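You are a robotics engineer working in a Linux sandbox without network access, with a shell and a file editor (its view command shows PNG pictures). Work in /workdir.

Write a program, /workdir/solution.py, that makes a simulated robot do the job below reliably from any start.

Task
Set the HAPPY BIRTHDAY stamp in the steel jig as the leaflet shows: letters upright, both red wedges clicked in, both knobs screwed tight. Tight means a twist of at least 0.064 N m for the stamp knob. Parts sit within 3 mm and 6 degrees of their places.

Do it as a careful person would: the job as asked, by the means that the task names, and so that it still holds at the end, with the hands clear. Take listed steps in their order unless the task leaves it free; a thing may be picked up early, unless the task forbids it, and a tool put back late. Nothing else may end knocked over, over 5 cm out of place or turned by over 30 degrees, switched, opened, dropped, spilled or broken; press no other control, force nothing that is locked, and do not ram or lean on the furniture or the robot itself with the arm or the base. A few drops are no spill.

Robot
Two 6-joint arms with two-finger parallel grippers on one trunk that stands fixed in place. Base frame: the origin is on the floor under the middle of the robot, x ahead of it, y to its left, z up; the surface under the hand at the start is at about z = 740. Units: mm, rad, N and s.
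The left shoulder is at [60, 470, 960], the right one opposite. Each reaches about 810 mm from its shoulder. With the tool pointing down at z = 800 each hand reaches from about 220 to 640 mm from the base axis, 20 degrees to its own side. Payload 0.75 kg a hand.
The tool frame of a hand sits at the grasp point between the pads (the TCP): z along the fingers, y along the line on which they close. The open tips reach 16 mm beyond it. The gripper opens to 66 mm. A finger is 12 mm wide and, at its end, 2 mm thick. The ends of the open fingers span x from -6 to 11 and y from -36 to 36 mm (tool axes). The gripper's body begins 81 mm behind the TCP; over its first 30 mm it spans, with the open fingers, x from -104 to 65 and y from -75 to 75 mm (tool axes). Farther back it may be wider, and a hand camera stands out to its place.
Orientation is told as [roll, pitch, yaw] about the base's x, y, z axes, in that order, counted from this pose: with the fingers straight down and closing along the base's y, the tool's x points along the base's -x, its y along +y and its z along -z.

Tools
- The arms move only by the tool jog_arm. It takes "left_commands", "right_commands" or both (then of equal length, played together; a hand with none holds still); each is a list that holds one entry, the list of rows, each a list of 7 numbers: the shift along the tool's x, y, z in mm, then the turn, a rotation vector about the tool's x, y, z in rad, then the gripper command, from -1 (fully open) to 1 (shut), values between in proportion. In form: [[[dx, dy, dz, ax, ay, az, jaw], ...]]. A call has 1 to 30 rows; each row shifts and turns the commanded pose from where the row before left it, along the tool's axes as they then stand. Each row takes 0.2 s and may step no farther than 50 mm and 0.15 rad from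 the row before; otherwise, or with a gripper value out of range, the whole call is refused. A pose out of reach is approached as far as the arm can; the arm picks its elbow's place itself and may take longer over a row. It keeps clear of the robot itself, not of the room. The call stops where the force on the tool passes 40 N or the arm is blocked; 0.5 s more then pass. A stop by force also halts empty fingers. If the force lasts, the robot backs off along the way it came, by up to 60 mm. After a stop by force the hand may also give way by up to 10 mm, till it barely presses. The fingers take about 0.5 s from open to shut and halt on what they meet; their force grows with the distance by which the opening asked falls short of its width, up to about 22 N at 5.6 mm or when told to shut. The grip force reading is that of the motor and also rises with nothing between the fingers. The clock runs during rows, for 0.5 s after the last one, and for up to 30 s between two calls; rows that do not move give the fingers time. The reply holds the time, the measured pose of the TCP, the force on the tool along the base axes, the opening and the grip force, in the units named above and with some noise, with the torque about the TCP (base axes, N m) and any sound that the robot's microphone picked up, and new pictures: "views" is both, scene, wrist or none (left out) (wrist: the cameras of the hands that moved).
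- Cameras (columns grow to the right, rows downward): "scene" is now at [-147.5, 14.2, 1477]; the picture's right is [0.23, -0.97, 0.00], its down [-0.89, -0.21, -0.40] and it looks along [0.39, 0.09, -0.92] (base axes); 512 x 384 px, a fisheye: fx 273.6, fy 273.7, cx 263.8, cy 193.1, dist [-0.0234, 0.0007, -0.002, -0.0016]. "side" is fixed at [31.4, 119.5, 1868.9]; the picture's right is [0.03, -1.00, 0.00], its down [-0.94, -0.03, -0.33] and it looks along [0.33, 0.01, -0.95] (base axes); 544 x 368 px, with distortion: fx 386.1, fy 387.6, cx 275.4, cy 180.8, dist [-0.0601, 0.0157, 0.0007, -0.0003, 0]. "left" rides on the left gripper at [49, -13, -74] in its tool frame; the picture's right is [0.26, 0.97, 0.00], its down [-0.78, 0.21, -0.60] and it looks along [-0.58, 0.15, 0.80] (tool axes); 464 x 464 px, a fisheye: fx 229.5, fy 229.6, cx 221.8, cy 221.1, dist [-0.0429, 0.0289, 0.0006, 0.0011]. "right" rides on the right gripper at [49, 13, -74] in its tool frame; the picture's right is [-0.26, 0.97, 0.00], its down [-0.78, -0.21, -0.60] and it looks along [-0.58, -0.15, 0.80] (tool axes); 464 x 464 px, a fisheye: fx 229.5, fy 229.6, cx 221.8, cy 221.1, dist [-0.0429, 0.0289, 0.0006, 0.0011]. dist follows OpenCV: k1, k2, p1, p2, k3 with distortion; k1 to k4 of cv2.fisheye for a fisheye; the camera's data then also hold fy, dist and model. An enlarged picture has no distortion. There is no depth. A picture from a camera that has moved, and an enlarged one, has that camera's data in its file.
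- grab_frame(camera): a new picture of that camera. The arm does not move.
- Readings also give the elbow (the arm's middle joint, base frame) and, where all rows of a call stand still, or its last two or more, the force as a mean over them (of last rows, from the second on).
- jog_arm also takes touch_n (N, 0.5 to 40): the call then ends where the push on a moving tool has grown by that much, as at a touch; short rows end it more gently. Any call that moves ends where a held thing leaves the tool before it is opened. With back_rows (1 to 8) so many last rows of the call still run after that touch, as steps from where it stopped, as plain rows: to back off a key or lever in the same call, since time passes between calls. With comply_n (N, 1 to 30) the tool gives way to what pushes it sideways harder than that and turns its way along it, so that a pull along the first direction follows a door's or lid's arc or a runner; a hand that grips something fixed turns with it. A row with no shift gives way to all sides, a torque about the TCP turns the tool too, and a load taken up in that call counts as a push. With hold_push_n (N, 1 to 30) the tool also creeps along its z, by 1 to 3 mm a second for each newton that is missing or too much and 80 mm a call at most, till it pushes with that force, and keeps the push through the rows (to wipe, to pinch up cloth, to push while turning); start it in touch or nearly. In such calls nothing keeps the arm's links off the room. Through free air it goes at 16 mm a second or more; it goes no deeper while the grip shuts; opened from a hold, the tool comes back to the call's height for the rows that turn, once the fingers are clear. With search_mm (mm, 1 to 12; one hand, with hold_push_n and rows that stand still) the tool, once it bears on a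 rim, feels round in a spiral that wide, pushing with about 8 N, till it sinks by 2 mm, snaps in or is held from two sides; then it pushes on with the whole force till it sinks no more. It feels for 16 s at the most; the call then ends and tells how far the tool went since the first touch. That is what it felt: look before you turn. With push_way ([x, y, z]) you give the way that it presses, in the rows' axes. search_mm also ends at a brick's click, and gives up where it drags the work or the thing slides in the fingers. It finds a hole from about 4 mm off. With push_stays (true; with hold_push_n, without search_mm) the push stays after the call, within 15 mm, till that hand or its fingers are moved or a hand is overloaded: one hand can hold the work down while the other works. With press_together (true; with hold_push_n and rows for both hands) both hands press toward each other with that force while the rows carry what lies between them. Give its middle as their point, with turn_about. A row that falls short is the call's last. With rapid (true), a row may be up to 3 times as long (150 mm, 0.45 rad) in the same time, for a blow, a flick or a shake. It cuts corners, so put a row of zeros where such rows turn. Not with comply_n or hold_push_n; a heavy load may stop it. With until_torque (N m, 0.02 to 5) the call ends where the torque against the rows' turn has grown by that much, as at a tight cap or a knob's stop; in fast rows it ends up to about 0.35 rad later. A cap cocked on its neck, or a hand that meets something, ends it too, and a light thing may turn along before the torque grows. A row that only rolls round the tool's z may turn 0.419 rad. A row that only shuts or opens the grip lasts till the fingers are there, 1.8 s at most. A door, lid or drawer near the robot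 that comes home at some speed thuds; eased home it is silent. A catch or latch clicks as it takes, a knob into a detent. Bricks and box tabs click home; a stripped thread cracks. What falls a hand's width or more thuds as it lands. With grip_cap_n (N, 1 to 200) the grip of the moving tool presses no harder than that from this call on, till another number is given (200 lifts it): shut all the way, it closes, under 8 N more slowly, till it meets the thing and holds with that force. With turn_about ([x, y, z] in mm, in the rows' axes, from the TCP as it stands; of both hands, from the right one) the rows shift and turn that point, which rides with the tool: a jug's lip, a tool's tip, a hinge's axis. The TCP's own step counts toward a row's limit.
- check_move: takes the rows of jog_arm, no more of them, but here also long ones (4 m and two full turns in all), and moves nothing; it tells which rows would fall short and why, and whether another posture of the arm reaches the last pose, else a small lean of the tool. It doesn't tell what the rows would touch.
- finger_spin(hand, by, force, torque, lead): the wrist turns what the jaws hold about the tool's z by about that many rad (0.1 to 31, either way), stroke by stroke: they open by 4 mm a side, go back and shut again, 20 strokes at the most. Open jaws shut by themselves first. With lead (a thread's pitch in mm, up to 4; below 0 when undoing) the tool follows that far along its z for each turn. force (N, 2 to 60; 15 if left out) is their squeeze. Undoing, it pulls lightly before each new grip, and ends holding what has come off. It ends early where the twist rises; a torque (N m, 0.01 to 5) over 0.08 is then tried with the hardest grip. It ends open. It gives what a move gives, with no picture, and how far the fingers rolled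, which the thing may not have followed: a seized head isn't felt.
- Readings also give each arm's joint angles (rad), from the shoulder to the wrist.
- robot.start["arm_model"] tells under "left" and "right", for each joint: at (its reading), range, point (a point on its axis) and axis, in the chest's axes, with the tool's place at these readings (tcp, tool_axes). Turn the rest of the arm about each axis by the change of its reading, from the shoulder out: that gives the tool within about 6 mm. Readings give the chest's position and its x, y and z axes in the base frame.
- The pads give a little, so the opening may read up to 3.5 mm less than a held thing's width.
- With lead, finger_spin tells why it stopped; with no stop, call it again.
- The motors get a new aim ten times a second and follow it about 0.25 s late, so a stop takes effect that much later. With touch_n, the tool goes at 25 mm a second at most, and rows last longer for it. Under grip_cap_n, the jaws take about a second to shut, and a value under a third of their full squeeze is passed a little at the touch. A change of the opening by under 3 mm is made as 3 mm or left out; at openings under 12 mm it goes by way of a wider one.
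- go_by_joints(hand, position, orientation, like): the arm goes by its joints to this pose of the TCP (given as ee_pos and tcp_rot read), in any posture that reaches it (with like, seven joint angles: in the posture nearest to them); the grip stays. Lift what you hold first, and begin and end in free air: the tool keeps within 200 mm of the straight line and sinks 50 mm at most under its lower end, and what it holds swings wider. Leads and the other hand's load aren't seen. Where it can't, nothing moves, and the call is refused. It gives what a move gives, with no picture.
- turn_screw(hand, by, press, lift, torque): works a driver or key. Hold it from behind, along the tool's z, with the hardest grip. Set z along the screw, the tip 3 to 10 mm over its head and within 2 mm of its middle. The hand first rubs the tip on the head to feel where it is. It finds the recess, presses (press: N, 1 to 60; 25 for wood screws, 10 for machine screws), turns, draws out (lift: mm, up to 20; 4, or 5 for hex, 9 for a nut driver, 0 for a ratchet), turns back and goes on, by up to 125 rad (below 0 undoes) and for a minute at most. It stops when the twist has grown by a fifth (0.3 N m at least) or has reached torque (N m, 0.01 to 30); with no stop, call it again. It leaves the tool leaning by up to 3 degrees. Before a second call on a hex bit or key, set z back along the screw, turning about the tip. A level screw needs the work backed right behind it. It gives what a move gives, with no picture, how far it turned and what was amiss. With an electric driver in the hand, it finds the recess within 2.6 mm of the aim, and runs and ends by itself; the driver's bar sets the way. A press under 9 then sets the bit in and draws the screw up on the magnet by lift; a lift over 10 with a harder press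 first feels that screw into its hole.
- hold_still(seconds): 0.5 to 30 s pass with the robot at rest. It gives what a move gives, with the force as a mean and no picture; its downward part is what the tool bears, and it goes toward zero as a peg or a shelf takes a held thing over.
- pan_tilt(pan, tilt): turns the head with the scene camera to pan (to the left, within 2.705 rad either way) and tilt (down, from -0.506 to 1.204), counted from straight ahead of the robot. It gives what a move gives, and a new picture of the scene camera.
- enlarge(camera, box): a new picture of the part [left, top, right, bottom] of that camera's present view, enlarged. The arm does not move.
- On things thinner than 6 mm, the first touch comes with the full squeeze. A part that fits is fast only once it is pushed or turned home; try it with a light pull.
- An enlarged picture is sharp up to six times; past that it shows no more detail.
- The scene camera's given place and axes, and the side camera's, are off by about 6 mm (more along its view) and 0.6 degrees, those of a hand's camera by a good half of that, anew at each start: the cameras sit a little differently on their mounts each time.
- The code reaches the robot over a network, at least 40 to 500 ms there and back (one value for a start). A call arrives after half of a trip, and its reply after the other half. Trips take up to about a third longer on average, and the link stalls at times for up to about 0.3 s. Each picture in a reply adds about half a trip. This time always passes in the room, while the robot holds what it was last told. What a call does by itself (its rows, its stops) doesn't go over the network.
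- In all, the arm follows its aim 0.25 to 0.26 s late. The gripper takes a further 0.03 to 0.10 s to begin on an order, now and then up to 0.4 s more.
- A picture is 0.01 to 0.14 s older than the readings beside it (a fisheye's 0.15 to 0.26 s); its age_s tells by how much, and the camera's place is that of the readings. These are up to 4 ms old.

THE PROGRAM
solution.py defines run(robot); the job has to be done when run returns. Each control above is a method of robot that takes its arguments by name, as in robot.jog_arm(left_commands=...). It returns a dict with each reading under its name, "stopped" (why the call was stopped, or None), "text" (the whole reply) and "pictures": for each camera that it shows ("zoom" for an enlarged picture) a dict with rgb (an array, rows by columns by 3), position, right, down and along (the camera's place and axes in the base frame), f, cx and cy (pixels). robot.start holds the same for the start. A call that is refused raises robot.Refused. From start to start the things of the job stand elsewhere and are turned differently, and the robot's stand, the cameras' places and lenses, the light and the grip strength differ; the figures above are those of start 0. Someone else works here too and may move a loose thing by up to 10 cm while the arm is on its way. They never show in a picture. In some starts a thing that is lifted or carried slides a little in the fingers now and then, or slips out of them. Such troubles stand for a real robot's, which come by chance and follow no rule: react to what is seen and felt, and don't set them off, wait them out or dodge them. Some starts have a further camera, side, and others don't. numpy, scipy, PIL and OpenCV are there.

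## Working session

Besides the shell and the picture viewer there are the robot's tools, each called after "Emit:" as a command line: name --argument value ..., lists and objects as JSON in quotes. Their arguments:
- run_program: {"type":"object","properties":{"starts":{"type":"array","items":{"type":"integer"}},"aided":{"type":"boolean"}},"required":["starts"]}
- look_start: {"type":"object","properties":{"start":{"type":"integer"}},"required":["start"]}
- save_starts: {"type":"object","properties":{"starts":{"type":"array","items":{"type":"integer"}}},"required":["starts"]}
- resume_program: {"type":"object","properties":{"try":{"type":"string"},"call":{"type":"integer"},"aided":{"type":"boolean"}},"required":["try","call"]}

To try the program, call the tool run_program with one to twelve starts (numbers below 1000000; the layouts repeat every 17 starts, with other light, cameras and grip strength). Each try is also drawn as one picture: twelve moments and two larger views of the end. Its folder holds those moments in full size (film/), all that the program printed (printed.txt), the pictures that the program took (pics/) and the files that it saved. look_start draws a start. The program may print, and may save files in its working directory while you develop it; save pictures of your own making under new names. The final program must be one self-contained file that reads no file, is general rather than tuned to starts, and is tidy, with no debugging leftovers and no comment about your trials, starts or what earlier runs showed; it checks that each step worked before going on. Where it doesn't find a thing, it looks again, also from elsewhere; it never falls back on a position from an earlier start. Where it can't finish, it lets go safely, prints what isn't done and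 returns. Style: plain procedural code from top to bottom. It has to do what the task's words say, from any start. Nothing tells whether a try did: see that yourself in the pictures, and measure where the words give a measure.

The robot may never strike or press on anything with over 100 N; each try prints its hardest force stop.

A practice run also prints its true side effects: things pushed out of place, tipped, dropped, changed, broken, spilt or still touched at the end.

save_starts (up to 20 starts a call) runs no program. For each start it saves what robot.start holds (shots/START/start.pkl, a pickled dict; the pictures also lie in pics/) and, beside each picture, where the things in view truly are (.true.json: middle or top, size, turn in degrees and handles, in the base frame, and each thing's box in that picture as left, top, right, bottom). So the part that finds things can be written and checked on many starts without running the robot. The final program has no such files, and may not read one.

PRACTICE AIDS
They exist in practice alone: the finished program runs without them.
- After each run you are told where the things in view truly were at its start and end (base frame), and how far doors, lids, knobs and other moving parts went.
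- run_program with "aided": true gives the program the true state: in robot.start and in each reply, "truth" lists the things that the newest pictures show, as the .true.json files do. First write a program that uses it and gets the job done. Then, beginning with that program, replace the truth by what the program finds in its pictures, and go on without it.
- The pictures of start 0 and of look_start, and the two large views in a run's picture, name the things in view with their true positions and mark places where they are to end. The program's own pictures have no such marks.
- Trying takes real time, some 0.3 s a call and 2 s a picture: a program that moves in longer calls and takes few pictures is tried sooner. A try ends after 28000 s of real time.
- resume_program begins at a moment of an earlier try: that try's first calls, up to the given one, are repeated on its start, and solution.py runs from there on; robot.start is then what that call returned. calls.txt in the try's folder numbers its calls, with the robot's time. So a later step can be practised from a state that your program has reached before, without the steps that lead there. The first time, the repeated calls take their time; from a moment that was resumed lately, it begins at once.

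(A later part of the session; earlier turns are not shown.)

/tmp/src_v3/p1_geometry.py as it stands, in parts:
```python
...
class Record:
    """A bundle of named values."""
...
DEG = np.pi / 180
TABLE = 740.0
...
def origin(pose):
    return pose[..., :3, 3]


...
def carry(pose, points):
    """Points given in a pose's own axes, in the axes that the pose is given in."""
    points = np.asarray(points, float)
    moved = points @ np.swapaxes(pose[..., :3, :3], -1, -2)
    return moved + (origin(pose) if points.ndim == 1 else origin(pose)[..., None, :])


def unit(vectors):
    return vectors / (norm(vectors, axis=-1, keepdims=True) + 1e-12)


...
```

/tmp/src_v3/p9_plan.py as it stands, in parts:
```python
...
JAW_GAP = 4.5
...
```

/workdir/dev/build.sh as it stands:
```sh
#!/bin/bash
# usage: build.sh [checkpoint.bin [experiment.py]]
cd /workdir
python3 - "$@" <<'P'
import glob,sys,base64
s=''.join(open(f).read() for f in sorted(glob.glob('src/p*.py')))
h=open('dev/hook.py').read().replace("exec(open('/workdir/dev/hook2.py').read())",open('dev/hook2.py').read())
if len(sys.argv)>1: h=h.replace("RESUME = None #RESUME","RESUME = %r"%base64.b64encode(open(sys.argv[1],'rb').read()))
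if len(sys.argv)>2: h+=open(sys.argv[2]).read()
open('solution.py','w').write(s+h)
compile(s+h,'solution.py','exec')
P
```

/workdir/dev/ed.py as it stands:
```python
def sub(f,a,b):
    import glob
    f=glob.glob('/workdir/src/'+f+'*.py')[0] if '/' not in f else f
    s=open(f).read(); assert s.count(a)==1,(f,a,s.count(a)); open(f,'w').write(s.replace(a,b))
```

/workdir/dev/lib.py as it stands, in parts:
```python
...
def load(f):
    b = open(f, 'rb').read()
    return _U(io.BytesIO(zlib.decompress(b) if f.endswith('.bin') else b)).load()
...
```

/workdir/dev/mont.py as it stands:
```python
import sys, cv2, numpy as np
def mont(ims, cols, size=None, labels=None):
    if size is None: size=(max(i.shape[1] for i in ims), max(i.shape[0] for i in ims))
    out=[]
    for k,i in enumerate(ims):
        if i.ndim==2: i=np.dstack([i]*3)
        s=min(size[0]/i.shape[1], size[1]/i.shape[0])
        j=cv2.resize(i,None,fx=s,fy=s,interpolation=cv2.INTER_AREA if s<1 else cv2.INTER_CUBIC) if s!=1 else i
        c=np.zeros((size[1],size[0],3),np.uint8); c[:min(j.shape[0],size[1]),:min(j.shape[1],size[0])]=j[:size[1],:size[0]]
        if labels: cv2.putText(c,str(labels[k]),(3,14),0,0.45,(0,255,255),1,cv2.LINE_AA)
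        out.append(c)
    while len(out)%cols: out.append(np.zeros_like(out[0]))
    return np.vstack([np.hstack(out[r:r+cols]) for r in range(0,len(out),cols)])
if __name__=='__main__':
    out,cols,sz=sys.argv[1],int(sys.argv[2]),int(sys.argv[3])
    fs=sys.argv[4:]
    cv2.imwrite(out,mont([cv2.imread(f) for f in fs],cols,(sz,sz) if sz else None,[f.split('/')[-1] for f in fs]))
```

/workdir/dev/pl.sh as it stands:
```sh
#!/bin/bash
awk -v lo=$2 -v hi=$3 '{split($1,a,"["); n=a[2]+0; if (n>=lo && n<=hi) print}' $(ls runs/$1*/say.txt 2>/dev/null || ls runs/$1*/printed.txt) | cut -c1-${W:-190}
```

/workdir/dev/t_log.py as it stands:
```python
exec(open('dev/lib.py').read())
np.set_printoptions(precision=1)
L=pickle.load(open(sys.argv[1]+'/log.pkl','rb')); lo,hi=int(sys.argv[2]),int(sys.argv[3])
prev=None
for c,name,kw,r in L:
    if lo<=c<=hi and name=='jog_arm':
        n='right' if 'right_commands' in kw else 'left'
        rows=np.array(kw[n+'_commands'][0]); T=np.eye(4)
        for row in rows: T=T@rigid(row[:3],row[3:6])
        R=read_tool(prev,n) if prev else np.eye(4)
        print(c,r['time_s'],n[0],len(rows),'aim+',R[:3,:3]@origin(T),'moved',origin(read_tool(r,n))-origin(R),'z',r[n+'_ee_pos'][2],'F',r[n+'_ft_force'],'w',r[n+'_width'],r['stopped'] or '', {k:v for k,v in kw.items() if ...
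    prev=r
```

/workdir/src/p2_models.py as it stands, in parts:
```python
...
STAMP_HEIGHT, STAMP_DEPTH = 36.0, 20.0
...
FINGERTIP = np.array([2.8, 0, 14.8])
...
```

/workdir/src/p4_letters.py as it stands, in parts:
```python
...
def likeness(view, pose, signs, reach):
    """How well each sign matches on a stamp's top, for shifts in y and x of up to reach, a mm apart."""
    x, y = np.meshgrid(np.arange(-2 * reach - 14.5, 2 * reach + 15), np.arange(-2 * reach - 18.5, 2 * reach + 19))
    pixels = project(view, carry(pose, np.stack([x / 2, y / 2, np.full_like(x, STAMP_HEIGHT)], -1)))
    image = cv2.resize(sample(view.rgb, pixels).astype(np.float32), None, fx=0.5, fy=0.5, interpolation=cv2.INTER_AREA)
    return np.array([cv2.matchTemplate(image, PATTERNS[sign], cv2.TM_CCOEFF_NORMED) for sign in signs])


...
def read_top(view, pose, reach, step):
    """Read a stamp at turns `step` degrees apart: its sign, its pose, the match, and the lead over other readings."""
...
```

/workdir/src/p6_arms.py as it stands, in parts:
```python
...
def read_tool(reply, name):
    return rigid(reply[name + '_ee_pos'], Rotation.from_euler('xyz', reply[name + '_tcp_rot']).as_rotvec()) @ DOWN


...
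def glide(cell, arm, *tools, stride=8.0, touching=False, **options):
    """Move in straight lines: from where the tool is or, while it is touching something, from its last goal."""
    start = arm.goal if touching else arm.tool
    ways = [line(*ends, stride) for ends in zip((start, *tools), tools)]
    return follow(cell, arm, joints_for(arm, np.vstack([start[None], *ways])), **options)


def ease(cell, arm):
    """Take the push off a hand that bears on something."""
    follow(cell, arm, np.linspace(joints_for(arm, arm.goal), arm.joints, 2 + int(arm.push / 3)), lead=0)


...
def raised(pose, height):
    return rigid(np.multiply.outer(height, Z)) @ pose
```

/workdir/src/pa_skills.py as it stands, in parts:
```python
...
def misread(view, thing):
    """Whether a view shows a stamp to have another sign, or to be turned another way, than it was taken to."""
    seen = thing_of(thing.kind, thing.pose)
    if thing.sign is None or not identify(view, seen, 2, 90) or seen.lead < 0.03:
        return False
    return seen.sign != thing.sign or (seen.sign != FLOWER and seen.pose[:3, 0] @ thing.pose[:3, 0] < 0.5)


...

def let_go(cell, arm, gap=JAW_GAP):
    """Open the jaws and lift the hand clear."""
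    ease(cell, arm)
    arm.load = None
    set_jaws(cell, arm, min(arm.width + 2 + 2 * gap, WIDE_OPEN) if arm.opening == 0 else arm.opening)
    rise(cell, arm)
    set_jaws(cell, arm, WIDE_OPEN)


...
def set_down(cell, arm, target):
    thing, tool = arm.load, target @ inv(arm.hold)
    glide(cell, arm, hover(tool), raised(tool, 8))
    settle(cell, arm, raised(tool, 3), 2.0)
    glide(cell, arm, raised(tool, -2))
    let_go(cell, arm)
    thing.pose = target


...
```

View /tmp/a.png

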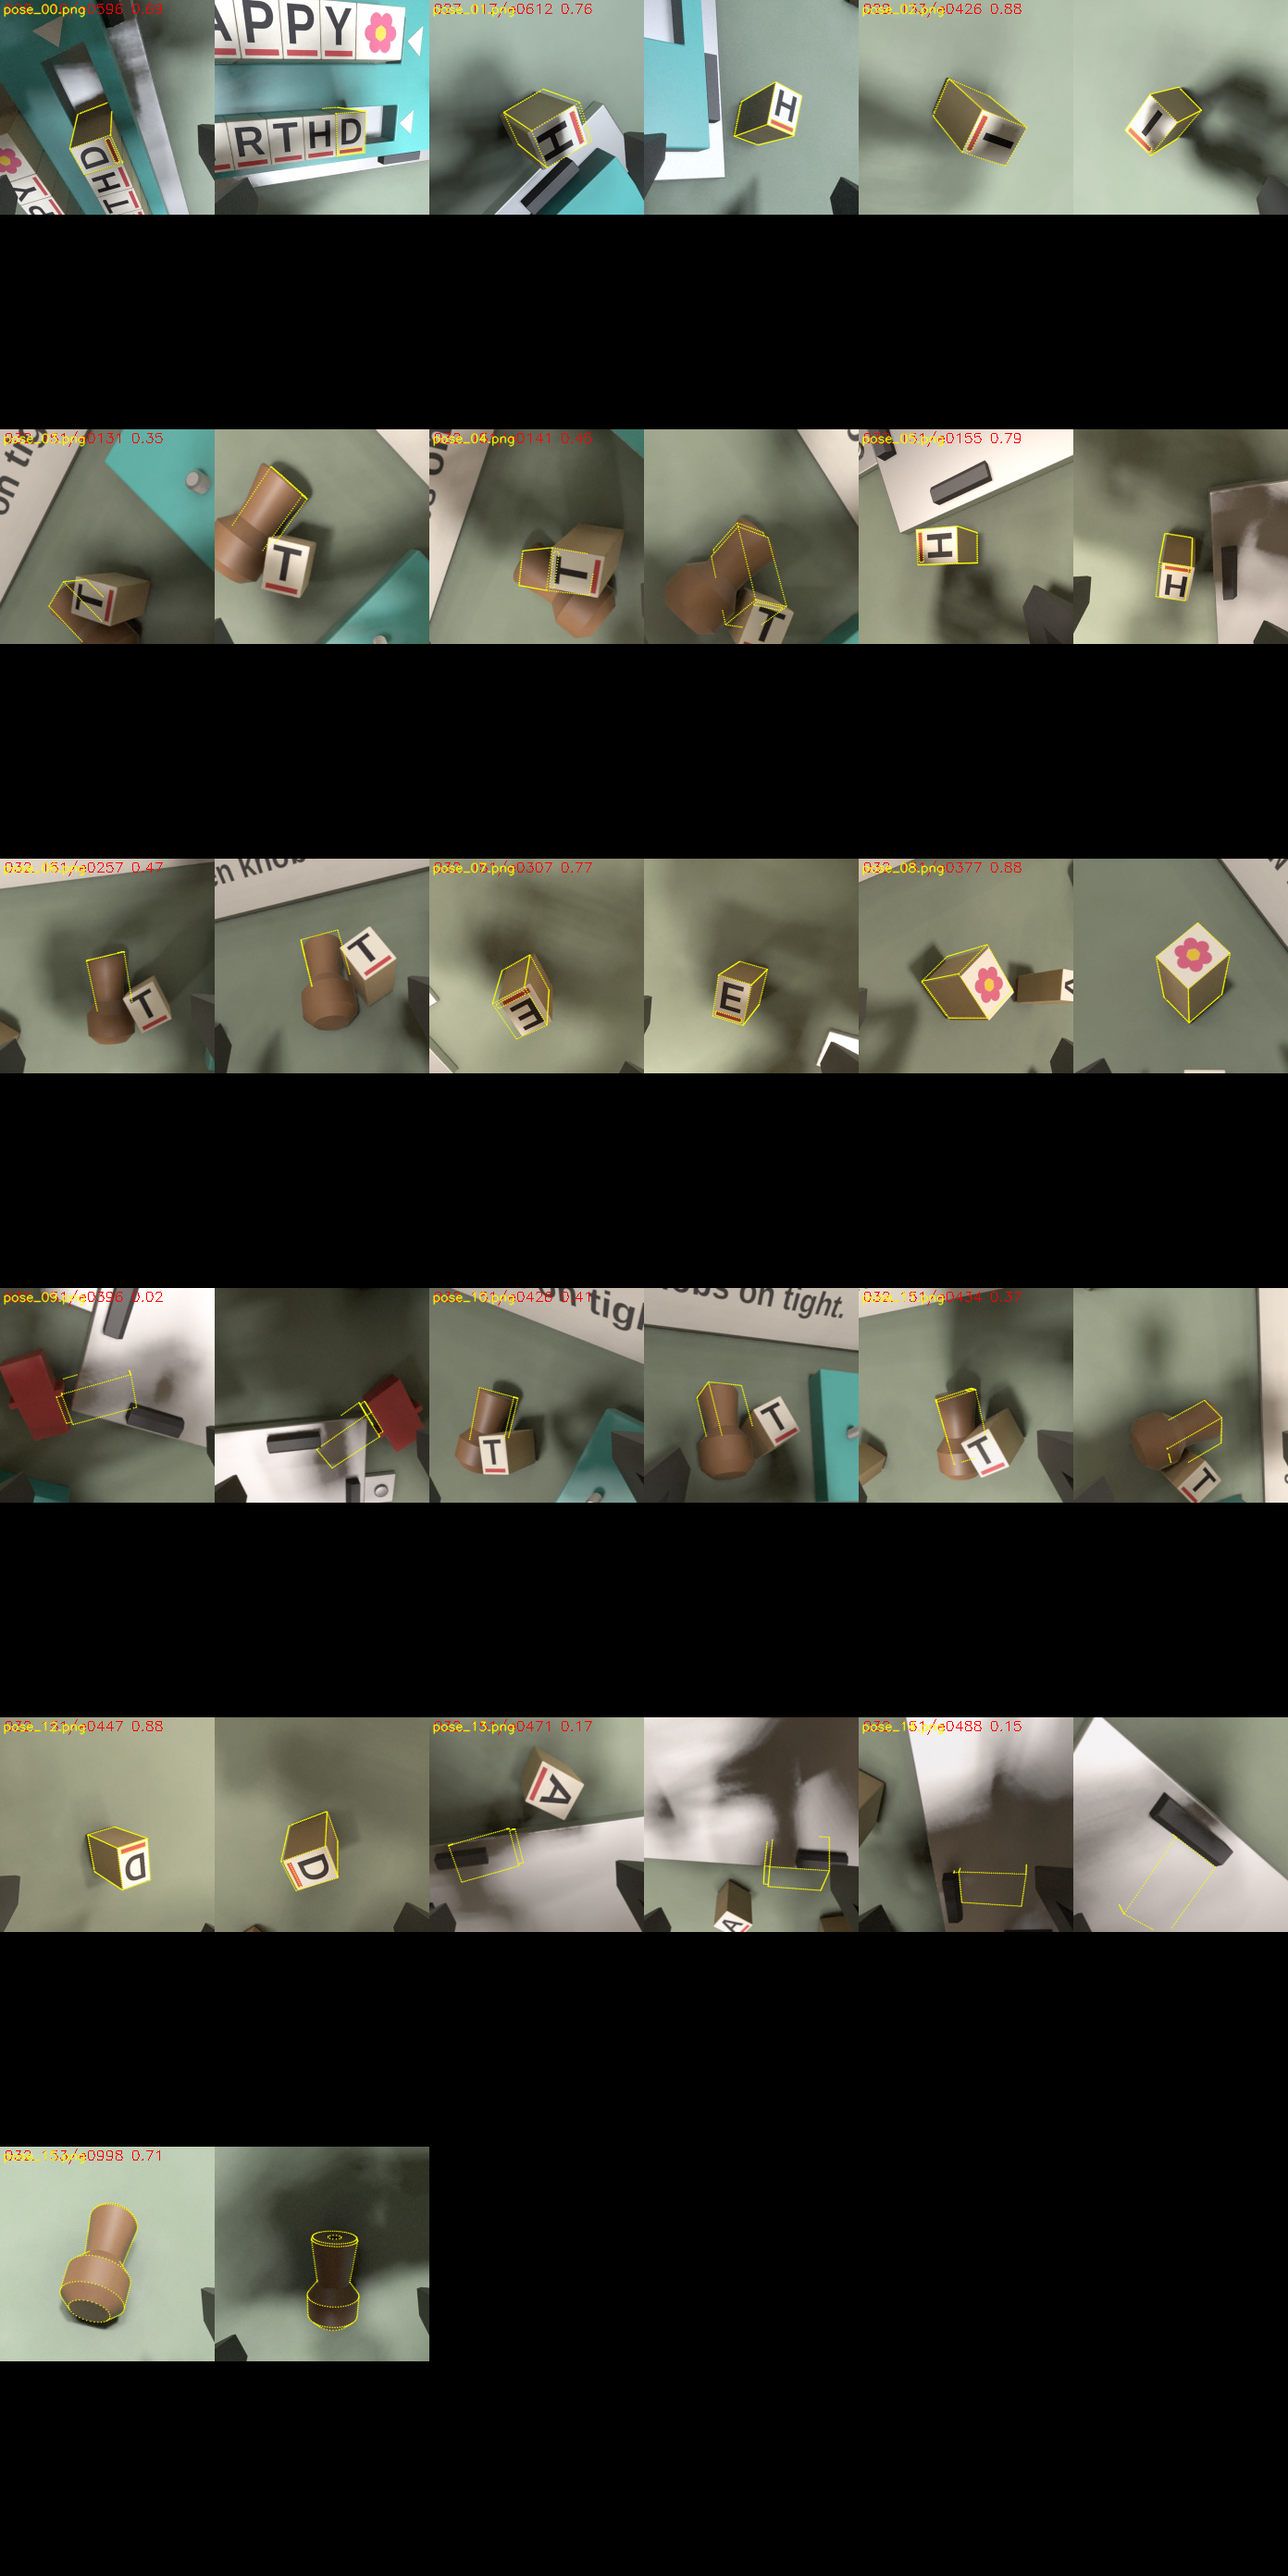

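```bash
cd /workdir && cat > dev/t_misread.py <<'E'
exec(open('/workdir/dev/lib.py').read())
rows=[]
for f in sorted(glob.glob('/workdir/runs/0[23][289]_*/f*.pkl')):
    png,v,name,sign,pose,spread,axes,screens,p,share=load(f)
    if name!='stamp' or sign is None or share<0.4 or (axes is not None and np.ndim(spread) and spread[1]<0.9) or (axes is not None and spread[4]>4): continue
    view=Record(rgb=cv2.imdecode(png,1),**v)
    if unit(carry(inv(p), origin(view.pose)) - STAMP_HEIGHT * Z)[2] < 0.25: continue
    s,q,match,lead=read_top(view,p,2,90)
    own=likeness(view,p,[sign],2).max()
    wrong=s!=sign or (s!='*' and q[:3,0]@p[:3,0]<.5)
    rows.append((match,lead,own,wrong))
    if wrong: print(f[14:],sign,'->',s,'%.0f'%(np.arccos(np.clip(q[:3,0]@p[:3,0],-1,1))/DEG),'match %.2f lead %.2f own %.2f'%(match,lead,own),'table' if axes is None else 'frame')
rows=np.array(rows); print(len(rows),np.percentile(rows[:,2],[1,5,25,50]),np.percentile(rows[rows[:,3]==0,1],[1,5,25,50]))
E
timeout 560 python3 dev/t_misread.py
```

```text
028_start120/f0288_063.pkl P -> R 0 match 0.68 lead 0.03 own 0.65 frame
028_start121/f0195_048.pkl P -> R 0 match 0.59 lead 0.00 own 0.59 table
028_start121/f0469_126.pkl R -> B 0 match 0.51 lead 0.00 own 0.51 table
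028_start122/f0304_065.pkl P -> R 0 match 0.68 lead 0.01 own 0.67 frame
028_start123/f0198_048.pkl P -> R 0 match 0.67 lead 0.00 own 0.67 frame
028_start125/f0240_048.pkl P -> R 0 match 0.70 lead 0.01 own 0.68 frame
028_start125/f0292_061.pkl P -> R 0 match 0.69 lead 0.02 own 0.67 frame
028_start127/f0399_090.pkl I -> T 0 match 0.54 lead 0.05 own 0.50 table
028_start130/f0591_140.pkl H -> R 0 match 0.69 lead 0.00 own 0.69 table
028_start131/f0542_147.pkl T -> I 0 match 0.62 lead 0.05 own 0.57 table
028_start132/f0264_062.pkl P -> R 0 match 0.61 lead 0.01 own 0.59 table
028_start132/f0437_113.pkl I -> T 0 match 0.52 lead 0.00 own 0.52 table
029_start133/f0414_100.pkl I -> T 0 match 0.73 lead 0.08 own 0.65 table
029_start133/f0431_104.pkl I -> T 0 match 0.71 lead 0.10 own 0.61 table
029_start134/f0247_057.pkl P -> R 0 match 0.64 lead 0.00 own 0.64 frame
029_start134/f0250_058.pkl P -> R 0 match 0.57 lead 0.02 own 0.56 table
029_start134/f0553_143.pkl T -> I 0 match 0.66 lead 0.01 own 0.66 table
029_start135/f0494_118.pkl I -> I 180 match 0.51 lead 0.01 own 0.45 table
029_start136/f0412_091.pkl I -> T 0 match 0.69 lead 0.05 own 0.64 table
029_start138/f0198_036.pkl P -> R 0 match 0.58 lead 0.01 own 0.57 table
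029_start140/f0424_113.pkl T -> I 0 match 0.62 lead 0.01 own 0.62 table
029_start141/f0254_051.pkl P -> R 0 match 0.70 lead 0.01 own 0.69 frame
029_start141/f0276_055.pkl P -> B 0 match 0.53 lead 0.01 own 0.50 table
029_start141/f0434_099.pkl I -> F 0 match 0.44 lead 0.01 own 0.41 table
029_start142/f0510_113.pkl T -> I 0 match 0.66 lead 0.01 own 0.65 table
029_start143/f0242_053.pkl P -> R 0 match 0.61 lead 0.00 own 0.61 table
029_start143/f0393_098.pkl I -> T 0 match 0.57 lead 0.12 own 0.41 table
029_start144/f0399_087.pkl I -> T 0 match 0.60 lead 0.02 own 0.57 table
032_start145/f0642_128.pkl T -> I 0 match 0.61 lead 0.05 own 0.56 table
032_start146/f0265_051.pkl P -> R 0 match 0.68 lead 0.00 own 0.68 frame
032_start146/f0318_064.pkl P -> R 0 match 0.69 lead 0.01 own 0.67 frame
032_start146/f0562_126.pkl T -> I 0 match 0.59 lead 0.06 own 0.53 table
032_start147/f0522_125.pkl T -> I 0 match 0.65 lead 0.02 own 0.63 table
032_start148/f0561_121.pkl T -> I 0 match 0.58 lead 0.05 own 0.53 table
032_start149/f0267_056.pkl P -> R 0 match 0.63 lead 0.00 own 0.63 table
032_start149/f0439_102.pkl I -> I 180 match 0.47 lead 0.00 own 0.40 table
032_start149/f0579_136.pkl H -> R 0 match 0.62 lead 0.01 own 0.61 table
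032_start150/f0428_103.pkl I -> T 0 match 0.79 lead 0.04 own 0.75 table
032_start150/f0448_107.pkl I -> T 0 match 0.65 lead 0.14 own 0.50 table
032_start152/f0460_100.pkl I -> T 0 match 0.58 lead 0.12 own 0.43 table
032_start153/f0387_091.pkl I -> T 0 match 0.66 lead 0.05 own 0.61 table
032_start153/f0509_119.pkl T -> I 0 match 0.64 lead 0.01 own 0.64 table
032_start154/f0421_090.pkl I -> T 0 match 0.62 lead 0.01 own 0.62 table
032_start155/f0235_047.pkl P -> H 0 match 0.58 lead 0.02 own 0.54 table
032_start156/f0333_066.pkl P -> R 0 match 0.56 lead 0.02 own 0.54 table
032_start156/f0357_075.pkl P -> R 0 match 0.71 lead 0.00 own 0.70 frame
1412 [0.5  0.57 0.68 0.76] [0.01 0.03 0.08 0.13]
```

```bash
cd /workdir && python3 - <<'E'
exec(open('dev/ed.py').read())
sub('pa','seen.lead < 0.03','seen.lead < 0.07')
E
cat > dev/t_ease.py <<'E'
exec(open('/workdir/dev/lib.py').read())
rows=[]
for run in sorted(sum([glob.glob(a) for a in sys.argv[1:]],[])):
    L=load(run+'/log.pkl')
    for k in range(3,len(L)-2):
        c,name,kw,r=L[k]
        if name!='jog_arm': continue
        h=[x for x in kw if 'commands' in x][0][:-9]; rows_=kw[h+'_commands'][0]
        prev=L[k-1]
        if prev[1]!='jog_arm' or h+'_commands' not in prev[2]: continue
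        if rows_[0][6]<0.99 and prev[2][h+'_commands'][0][0][6]==1 and prev[3][h+'_width']>8:
            tip=lambda r:carry(read_tool(r,h),FINGERTIP)
            t0,t1,t2,t3=[tip(L[j][3]) for j in (k-3,k-2,k-1,k)]
            if t2[2]<TABLE+26 and prev[3][h+'_width']<50 and len(prev[2][h+'_commands'][0])<=4:
                T=read_tool(r,h)
                rows.append((c,prev[3][h+'_width'],t2[2]-TABLE,*(t1-t0),*(t2-t1),*(t3-t2),(t2-t1)@T[:3,1],(t3-t2)@T[:3,1]))
                if norm((t2-t1)[:2])>2: print(run[5:],np.array(rows[-1]))
R=np.array(rows); print(len(R)); print('ease xy',np.percentile(norm(R[:,6:8],axis=1),[50,75,90,97,100]),'z',np.percentile(R[:,8],[3,25,50,75,97]))
print('open xy',np.percentile(norm(R[:,9:11],axis=1),[50,75,90,97,100]),'z',np.percentile(R[:,11],[3,25,50,75,97]))
print('lower z',np.percentile(R[:,5],[3,25,50,75,97]),'xy',np.percentile(norm(R[:,3:5],axis=1),[50,75,90,97,100]))
E
python3 dev/t_ease.py 'runs/032*' 'runs/029*' | tail -30
```

```text
64
ease xy [0.28 0.54 0.78 1.09 1.4 ] z [-1.2   0.06  0.11  0.2   1.11]
open xy [0.45 0.75 1.15 1.43 2.25] z [-0.99 -0.    0.2   0.3   1.83]
lower z [-5.19 -3.79 -2.93 -1.9  -0.78] xy [0.88 1.33 1.65 2.04 3.62]
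```

```bash
cd /workdir && W=170 dev/pl.sh 032_start155 440 462; python3 dev/t_log.py runs/032_start155 450 459; echo; W=170 dev/pl.sh 029_start141 785 806;  python3 dev/t_log.py runs/029_start141 794 803
```

```text
[445 972s]     settle 5 [ 0.28 -0.14 -1.22] [0.1  0.14 0.09]
[448 975s]   fit l stampIH share 0.67 [-1.11 -0.2   1.49] [ 0.43 -0.99  0.69] z 27.8 w 15.0
[448 975s]   fit l stampIH share 0.86 [ 0.39 -0.03 -0.03] [-0.03  1.1  -0.03] z 27.9 w 15.0
[451 986s]   fit l stampIH share 0.67 [-0.5   0.13  0.01] [ 0.25 -1.41 -0.42] z 28.4 w 15.0
[451 986s]   fit l stampIH share 0.84 [-0.06  0.07  0.04] [ 0.16 -0.06 -0.36] z 28.3 w 15.0
[458 998s] PLAN stamp I [305. -57.] ('right', 'tilt 15', np.float64(20.0), 4.5, True, array([425., -89.]), 3.4)
[461 1010s]   fit r stampI share 0.15 [-3.57  0.66 -0.32] [ 0.22 -0.35 -1.52] z -0.3 w 66.0
[461 1010s] TROUBLE the stamp is not as it was seen 
450 986.0 l 14 aim+ [-120.9  -40.6  -93.7] moved [-116.6  -45.6  -71. ] z 814.9 F [-2.5, 6.9, 3.1] w 15.0  
452 988.5 l 6 aim+ [  3.1  -3.7 -20.5] moved [  1.   -3.9 -22. ] z 792.9 F [-2.5, 4.0, 4.3] w 15.0  
453 989.8 l 3 aim+ [ 0.5 -0.7 -3.6] moved [ 1.  -1.5 -3.4] z 789.5 F [-1.3, 1.2, 4.0] w 15.0  
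454 991.2 l 3 aim+ [-1.8  0.3 -5.4] moved [ 1.   0.2 -3.9] z 785.6 F [-1.9, 3.5, 6.3] w 15.0  
455 992.5 l 3 aim+ [ 4.2 -4.2 14.6] moved [ 2.1 -2.6  4.3] z 789.9 F [-5.7, 9.4, -0.1] w 15.0  
456 994.2 l 4 aim+ [0. 0. 0.] moved [-0.3 -0.5  0.2] z 790.1 F [-0.2, -0.9, 0.7] w 26.0  
457 996.1 l 6 aim+ [ 1.8 -3.  41.8] moved [-0.1  1.1 25.4] z 815.5 F [5.2, -10.0, -5.6] w 26.0  
458 997.9 l 4 aim+ [0. 0. 0.] moved [0.2 1.  0.3] z 815.8 F [4.9, -7.5, -5.2] w 66.0  
459 1004.0 l 26 aim+ [-59.  535.2 179.7] moved [-59.3 535.2 185.9] z 1001.7 F [-0.3, -0.9, 2.3] w 66.0  

[786 1500s]     glide 3 miss [ 0.14  0.77 -1.7 ] [ 0.16 -0.08  0.15] [-9.9, -5.0, 3.5]
[787 1501s]     glide 1 miss [ 0.58  0.62 -1.58] [ 0.38 -0.21 -0.09] [-11.7, -7.9, 5.8]
[793 1512s]   fit r frame share 0.67 [-2.13  0.22 -0.91] [0.11 0.25 0.03] z 7.1 w 65.6
[793 1512s]   fit r wedge share 0.64 [0.81 0.96 2.07] [-0.14  0.09  1.06] z 9.9 w 65.6
[793 1512s]   IN FRAME [0.78 0.91 2.07] [-0.14  0.09  1.06]
[798 1520s] PRESS 5 [0.33 1.22 1.15] [-12.7, -12.9, 7.0] [ 0.48 -0.1  -0.15]
[799 1522s] PRESS 9 [0.12 0.56 1.37] [5.1, 3.8, 12.5] [ 0.27 -0.02 -0.15]
[800 1523s] REPLY jog_arm {} None ['heard: snap']
[800 1523s] PRESS 13 [0.26 1.28 2.37] [-9.8, -9.1, 13.3] [ 0.33 -0.17 -0.15]
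[803 1530s] STEP 20 set_wedge -21.0
[803 1530s] PLAN wedge None [ 251. -161.] ('right', 'tilt 40', np.float64(19.5), 4.5, False, array([ 319., -205.]), 11.9)
[805 1536s]   fit r wedge share 0.09 [2.03 2.63 0.43] [ 0.06 -0.11 -1.73] z 38.4 w 65.6
[805 1536s]   fit r wedge share 0.19 [ 1.92  7.57 -0.38] [-0.4   0.33  7.8 ] z -0.8 w 65.6
[805 1536s] TROUBLE the wedge is not as it was seen 
794 1514.3 r 4 aim+ [0. 0. 0.] moved [ 0.   1.  -0.5] z 830.7 F [-2.2, -2.8, 2.3] w 0.0  
795 1516.0 r 5 aim+ [ -3.5  -3.7 -18.5] moved [ -2.3  -0.8 -13.3] z 817.4 F [4.5, 4.0, 2.6] w 0.0  
796 1517.6 r 4 aim+ [-0.7 -1.2 -8.3] moved [-1.9 -0.6 -8.8] z 808.6 F [4.6, 3.6, 3.7] w 0.0  
797 1518.9 r 3 aim+ [ 4.1  0.8 -1.7] moved [ 1.1 -1.5 -4.4] z 804.2 F [-14.0, -12.7, 3.4] w 0.0  
798 1520.4 r 4 aim+ [-2.8 -2.3 -7.5] moved [-0.2 -0.1 -0.3] z 803.9 F [-12.7, -12.9, 7.0] w 0.0  
799 1521.9 r 4 aim+ [-2.3 -1.9 -6. ] moved [ 0.2  0.6 -0.2] z 803.7 F [5.1, 3.8, 12.5] w 0.0  
800 1523.4 r 4 aim+ [-2.2 -1.8 -6. ] moved [-0.1 -0.7 -1. ] z 802.7 F [-9.8, -9.1, 13.3] w 0.0  
801 1525.6 r 7 aim+ [ 6.3  6.1 28.5] moved [-0.5 -1.3  0.6] z 803.3 F [2.5, 1.8, 0.0] w 0.0  
802 1527.9 r 7 aim+ [ 1.5  4.8 45.2] moved [-1.  -0.2 30.4] z 833.7 F [-1.8, -3.3, -6.1] w 0.0  
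803 1529.9 r 4 aim+ [0. 0. 0.] moved [0.4 0.8 1.2] z 834.9 F [2.0, 0.8, -5.4] w 65.6  
```

```bash
cd /workdir && sed -i 's/if t2\[2\]<TABLE+26 and/if t2[2]<TABLE+45 and (t2[0]<385 or abs(t2[1]+50)>190) and/; s/norm((t2-t1)\[:2\])>2/norm(t2-t1)>1.8/' dev/t_ease.py && python3 dev/t_ease.py 'runs/032*' 'runs/029*' 'runs/028*' | tail -30; grep -n "wedge" runs/029_start141/say.txt | grep -E "PLAN|TROUBLE" | head
```

```text
028_start120 [191.    18.7   34.62   1.42  -3.38  -1.29   1.48  -2.51   4.91  -0.23  -0.12   0.    -0.3   -0.26]
028_start121 [189.    14.8   33.08   0.15  -0.1   -2.61   0.19  -1.02   1.5   -0.    -0.31   0.2    0.85   0.28]
028_start121 [584.    14.8   32.9    0.03  -2.81  -3.35   0.53  -1.49   2.12  -0.48   0.63  -0.09   1.48  -0.78]
028_start122 [489.    14.8   32.95   4.15  -3.46  -0.73   1.06  -1.68   1.73   0.1   -0.1    0.3   -1.32  -0.11]
028_start125 [488.    15.    35.01   0.63  -2.01  -1.7    1.93  -3.     3.21   0.33  -0.32   0.3   -2.67  -0.26]
028_start128 [562.    14.7   29.97  -0.36   0.04  -4.1   -1.1    1.49  -0.1    0.12  -0.22   0.2   -1.82   0.24]
028_start129 [116.    18.8   31.5    2.83  -1.39  -1.52   1.8   -0.7    1.09   0.21  -0.43   0.4    1.22  -0.02]
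028_start129 [638.    14.8   32.44   1.39  -0.96  -4.2   -0.44  -1.32   1.4   -0.02  -0.33   0.2   -0.94  -0.15]
028_start132 [309.    19.    32.47   0.17  -1.82  -0.21  -1.78  -0.66   0.6   -0.89  -0.51   0.87   1.46   0.9 ]
028_start132 [566.    19.2   33.65   0.03  -0.94  -0.59  -0.01  -0.6    2.2    0.41   0.     0.2    0.69   0.12]
029_start133 [656.    18.7   30.76   0.45  -1.06  -1.78   0.15  -1.95   1.92  -0.11   0.11  -0.    -1.58   0.04]
029_start136 [705.    18.9   31.82   0.41   0.24  -4.09   0.17  -1.6    1.68   0.22   0.01   0.52  -1.51  -0.09]
029_start138 [192.    14.9   31.61   0.15  -2.66  -3.     0.48  -1.08   1.99   0.42  -0.55   0.11   0.79   0.29]
029_start139 [370.    22.8   35.63  -0.15  -1.57  -2.33  -0.27  -1.29   2.63   0.31  -0.11   0.2   -0.49  -0.31]
029_start140 [419.    18.8   34.3    1.01  -2.19  -2.12   1.02  -1.96   2.15   0.43   0.32  -0.01  -0.78  -0.46]
029_start141 [223.    15.1   28.84   2.76   0.21  -5.1    1.17  -0.95   1.     0.47   0.3    0.2    1.18   0.47]
029_start142 [505.    14.7   32.5    0.3   -0.97  -1.2    1.33  -0.84   1.9   -0.54  -0.11  -0.1   -0.98  -0.09]
029_start144 [365.    14.9   35.7    0.81  -2.23  -4.54   1.04  -1.02   1.52   0.12  -0.21   0.21  -1.11  -0.13]
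029_start144 [623.    18.9   30.46   0.5    0.9   -1.6   -0.44   1.75   0.39  -0.    -0.     0.     1.28  -0.01]
032_start145 [302.    19.1   34.19   1.06  -2.08  -4.3    1.45  -2.44   3.49  -0.56   0.97   0.01   0.39  -0.15]
032_start148 [735.    14.7   27.2   -1.57  -0.21  -4.57  -1.82   0.33  -0.29   0.22  -0.42   0.51   1.82  -0.27]
032_start149 [309.    19.1   34.45   0.19  -0.32  -0.2    0.17  -0.92   2.    -0.32  -0.19   0.29   0.81   0.33]
032_start153 [458.    19.    28.36   1.6   -2.92  -2.5    0.52  -1.79   1.64   0.53   0.22   0.2   -0.7    0.55]
032_start155 [456.    15.    37.42   1.09   0.2   -3.9    2.14  -2.65   4.34  -0.35  -0.54   0.22  -2.31   0.33]
032_start156 [265.    18.9   28.88   2.47  -2.23  -1.5    1.4   -1.29   0.2    0.22  -0.32   0.4    0.44  -0.02]
413
ease xy [0.34 0.63 1.1  1.83 3.56] z [-0.12  0.1   0.2   0.3   1.71]
open xy [0.42 0.63 0.89 1.25 1.81] z [-0.74 -0.01  0.1   0.2   0.7 ]
lower z [-5.1  -3.4  -2.5  -1.69 -0.2 ] xy [1.07 1.68 2.47 3.37 5.94]
317:[769 1463s] PLAN wedge None [ 300. -367.] ('right', 'tilt 45', np.float64(19.5), 4.5, True, array([471., -96.]), 5.6)
318:[769 1463s] PLAN wedge None [ 251. -161.] ('right', 'tilt 40', np.float64(19.5), 4.5, False, array([ 339., -143.]), 11.3)
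336:[803 1530s] PLAN wedge None [ 251. -161.] ('right', 'tilt 40', np.float64(19.5), 4.5, False, array([ 319., -205.]), 11.9)
339:[805 1536s] TROUBLE the wedge is not as it was seen 
341:[813 1541s] PLAN wedge None [ 266. -178.] ('right', 'tilt 0', np.float64(19.5), 4.5, False, array([303., -31.]), 9.8)
346:[831 1583s] PLAN wedge None [303. -31.] ('right', 'tilt 40', np.float64(19.5), 4.5, True, array([429., -96.]), 6.1)
```

```bash
cd /workdir && W=170 dev/pl.sh 029_start141 76 125; grep -n "wedge" runs/029_start141/say.txt | head -8
```

```text
[79 189s]   fit r frameH share 0.88 [ 0.04  0.05 -0.25] [0.55 0.23 0.13] z 47.9 w 20.8
[81 193s]   fit r frameH share 0.81 [-0.07  0.13  0.03] [-0.16  0.05 -0.03] z 51.1 w 20.8
[82 196s]     glide 2 miss [-4.59  4.24  1.96] [0.85 0.85 0.26] [3.8, 3.6, 2.7]
[87 203s]     settle 5 [ 0.55 -0.86 -0.43] [-0.02  0.04 -0.03]
[89 208s]     glide 10 miss [-0.54 -0.29 -0.55] [-0.14 -0.08 -0.05] [-3.2, -3.4, 5.9]
[90 208s]   fit r frameH share 0.80 [ 0.14 -0.05  0.16] [ 0.06  0.04 -0.04] z 7.8 w 20.8
[90 208s]   fit r frameH share 0.78 [-0.59 -0.03  0.15] [0.02 0.19 0.06] z 7.7 w 20.8
[90 208s]   LOWER 0 [-0.26  1.03 -0.17] [-0.14  0.18  0.09]
[95 215s]   fit r frame share 0.75 [ 0.19 -0.3  -0.83] [-0.03  0.   -0.07] z 7.6 w 65.9
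[95 215s] STEP 4 set_stamp 21.0 0
[95 215s] PLAN stamp * [450. 225.] ('left', 'tilt 0', np.float64(24.0), 4.5, False, array([280.,  31.]), 5.6)
[95 215s] PLAN stamp * [319. -81.] ('right', 'tilt 15', np.float64(20.0), 4.5, True, array([471., -84.]), 3.1)
[97 220s]   fit r stampf share 0.97 [1.13 0.03 0.83] [-0.14 -0.32 -0.59] z 0.9 w 65.9
[105 233s]     settle 5 [ 0.58  0.29 -0.72] [ 0.03 -0.22  0.32]
[108 237s]   fit r stampfH share 0.84 [-0.64  0.31  1.06] [-0.11  1.02  0.61] z 35.4 w 18.9
[110 242s]   fit r stampfH share 0.86 [ 0.7  -0.23  1.31] [ 0.32 -0.11 -0.15] z 51.8 w 18.9
[110 242s]   fit r frame share 0.97 [-0.62  1.05 -0.07] [-0.    0.02  0.03] z 7.9 w 18.9
[113 245s]   fit r stampfH share 0.87 [-0.2  -0.09  0.13] [-0.11  0.21  0.34] z 35.2 w 18.9
[113 245s]   fit r frame share 0.94 [-1.    1.05 -0.27] [-0.03  0.03  0.05] z 7.7 w 18.9
[116 252s]     glide 3 miss [-1.06  0.33 -1.7 ] [0.1  0.5  0.27] [-11.3, -9.8, 1.8]
[117 254s]     glide 1 miss [ 0.18 -0.06 -1.2 ] [-0.02  0.11  0.31] [-11.3, -10.0, 2.9]
[118 256s]     glide 1 miss [ 0.02  2.39 -0.22] [0.13 0.06 0.04] [-13.0, -11.9, 3.1]
[119 258s]     glide 1 miss [-0.09  1.8  -0.11] [0.14 0.06 0.05] [-13.7, -12.3, 3.8]
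[124 264s]   fit r frame share 0.90 [-1.02  1.17  0.16] [ 0.14 -0.   -0.01] z 8.1 w 65.9
[124 264s]   fit r stampf share 0.76 [-1.12  0.26  0.67] [ 0.04 -0.33  0.56] z 8.7 w 65.9
[124 264s]   IN FRAME [-1.02  0.27  0.67] [ 0.04 -0.33  0.56]
[124 264s] STEP 5 set_stamp 21.0 1
[124 264s] PLAN stamp H [563.  11.] ('right', 'tilt 40', np.float64(20.0), 4.5, False, array([291., -98.]), 6.8)
[124 264s] PLAN stamp H [617. 286.] ('left', 'tilt 20', np.float64(20.0), 4.5, False, array([287., -79.]), 6.0)
2:[10 10s] survey {'leaflet': 1, 'jig': 1, 'frame': 1, 'wedge': 2, 'knob': 2} **AABDEHHIKLPPRTYY []
5:[70 160s] survey {'leaflet': 1, 'jig': 1, 'frame': 1, 'wedge': 2, 'knob': 2} **AABDEHHIKLPPRTYY []
316:[769 1463s] STEP 19 set_wedge 21.0
317:[769 1463s] PLAN wedge None [ 300. -367.] ('right', 'tilt 45', np.float64(19.5), 4.5, True, array([471., -96.]), 5.6)
318:[769 1463s] PLAN wedge None [ 251. -161.] ('right', 'tilt 40', np.float64(19.5), 4.5, False, array([ 339., -143.]), 11.3)
319:[771 1470s]   fit r wedge share 0.90 [1.04 0.35 0.1 ] [-0.19 -0.68  0.13] z 6.4 w 65.9
320:[771 1470s]   fit r wedge share 0.59 [-1.29  0.06  0.68] [-0.95  0.05 -0.38] z 7.6 w 65.9
321:[778 1482s]   fit r wedgeH share 0.97 [1.28 0.38 1.06] [-0.28 -0.3  -0.08] z 60.1 w 18.6
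```

```bash
cd /workdir && python3 - <<'E'
exec(open('dev/ed.py').read())
sub('pa','''def let_go(cell, arm, gap=JAW_GAP):
    """Open the jaws and lift the hand clear."""
    ease(cell, arm)
''','''def let_go(cell, arm, gap=JAW_GAP, pressing=True):
    """Open the jaws and lift the hand clear."""
    if pressing:
        ease(cell, arm)
''')
sub('pa','''    glide(cell, arm, raised(tool, -2))
    let_go(cell, arm)
''','''    glide(cell, arm, raised(tool, -2))
    let_go(cell, arm, pressing=False)
''')
E
dev/build.sh runs/032_start151/ck0075_02.bin
```

```text
(no output)
```

Emit:
resume_program --try "032_start151" --call 75

```text
start 151: the program ran to its end; ended at 2165 s after 936 calls; force stops 0; side effects: spare peg1 was pushed out of place; picture: runs/033_start151/film.png
truly, at the start (base frame, mm): stamp frame middle [596.0, -265.0, 754.0], turned -94.0 degrees; flower stamp middle [615.0, 38.0, 758.0], turned -171.0 degrees; letter h stamp middle [473.0, -255.0, 758.0], turned -101.0 degrees; letter a stamp middle [371.0, -66.0, 758.0], turned -31.0 degrees; letter p stamp middle [324.0, 342.0, 758.0], turned -38.0 degrees; letter p stamp middle [369.0, 177.0, 758.0], turned 64.0 degrees; letter y stamp middle [531.0, 414.0, 758.0], turned -92.0 degrees; flower stamp middle [346.0, -150.0, 758.0], turned 104.0 degrees; letter b stamp middle [520.0, 8.0, 758.0], turned 106.0 degrees; letter i stamp middle [335.0, 254.0, 758.0], turned 65.0 degrees; letter r stamp middle [548.0, 351.0, 758.0], turned 94.0 degrees; letter t stamp middle [603.0, -112.0, 758.0], turned -61.0 degrees; letter h stamp middle [379.0, 64.0, 758.0], turned 164.0 degrees; letter d stamp middle [444.0, 328.0, 758.0], turned -7.0 degrees; letter a stamp middle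 [586.0, -13.0, 758.0], turned -34.0 degrees; letter y stamp middle [490.0, 259.0, 758.0], turned -82.0 degrees
truly, at the end (base frame, mm): stamp frame middle [452.0, -33.0, 762.0], turned -90.0 degrees; flower stamp middle [473.0, -77.0, 766.0], turned -90.0 degrees; letter h stamp middle [473.0, 7.0, 766.0], turned -90.0 degrees; letter a stamp middle [473.0, -9.0, 766.0], turned -90.0 degrees; letter p stamp middle [473.0, -41.0, 766.0], turned -90.0 degrees; letter p stamp middle [473.0, -25.0, 766.0], turned -90.0 degrees; letter y stamp middle [473.0, -57.0, 766.0], turned -90.0 degrees; flower stamp middle [473.0, 27.0, 766.0], turned -90.0 degrees; letter b stamp middle [431.0, 31.0, 766.0], turned -90.0 degrees; letter i stamp middle [431.0, 15.0, 766.0], turned -90.0 degrees; letter r stamp middle [431.0, -1.0, 766.0], turned -90.0 degrees; letter t stamp middle [431.0, -17.0, 766.0], turned -90.0 degrees; letter h stamp middle [431.0, -33.0, 766.0], turned -90.0 degrees; letter d stamp middle [431.0, -49.0, 766.0], turned -90.0 degrees; letter a stamp middle [431.0, -65.0, 766.0], turned -90.0 degrees; letter y stamp middle [431.0, -82.0, 766.0], turned -90.0 degrees
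Stopped because the wedge cannot be reached. Not done: clicking the wedge in after BIRTHDAY; screwing the left knob tight; screwing the right knob tight; leaving the spare stamps as they were; checking the rows
```

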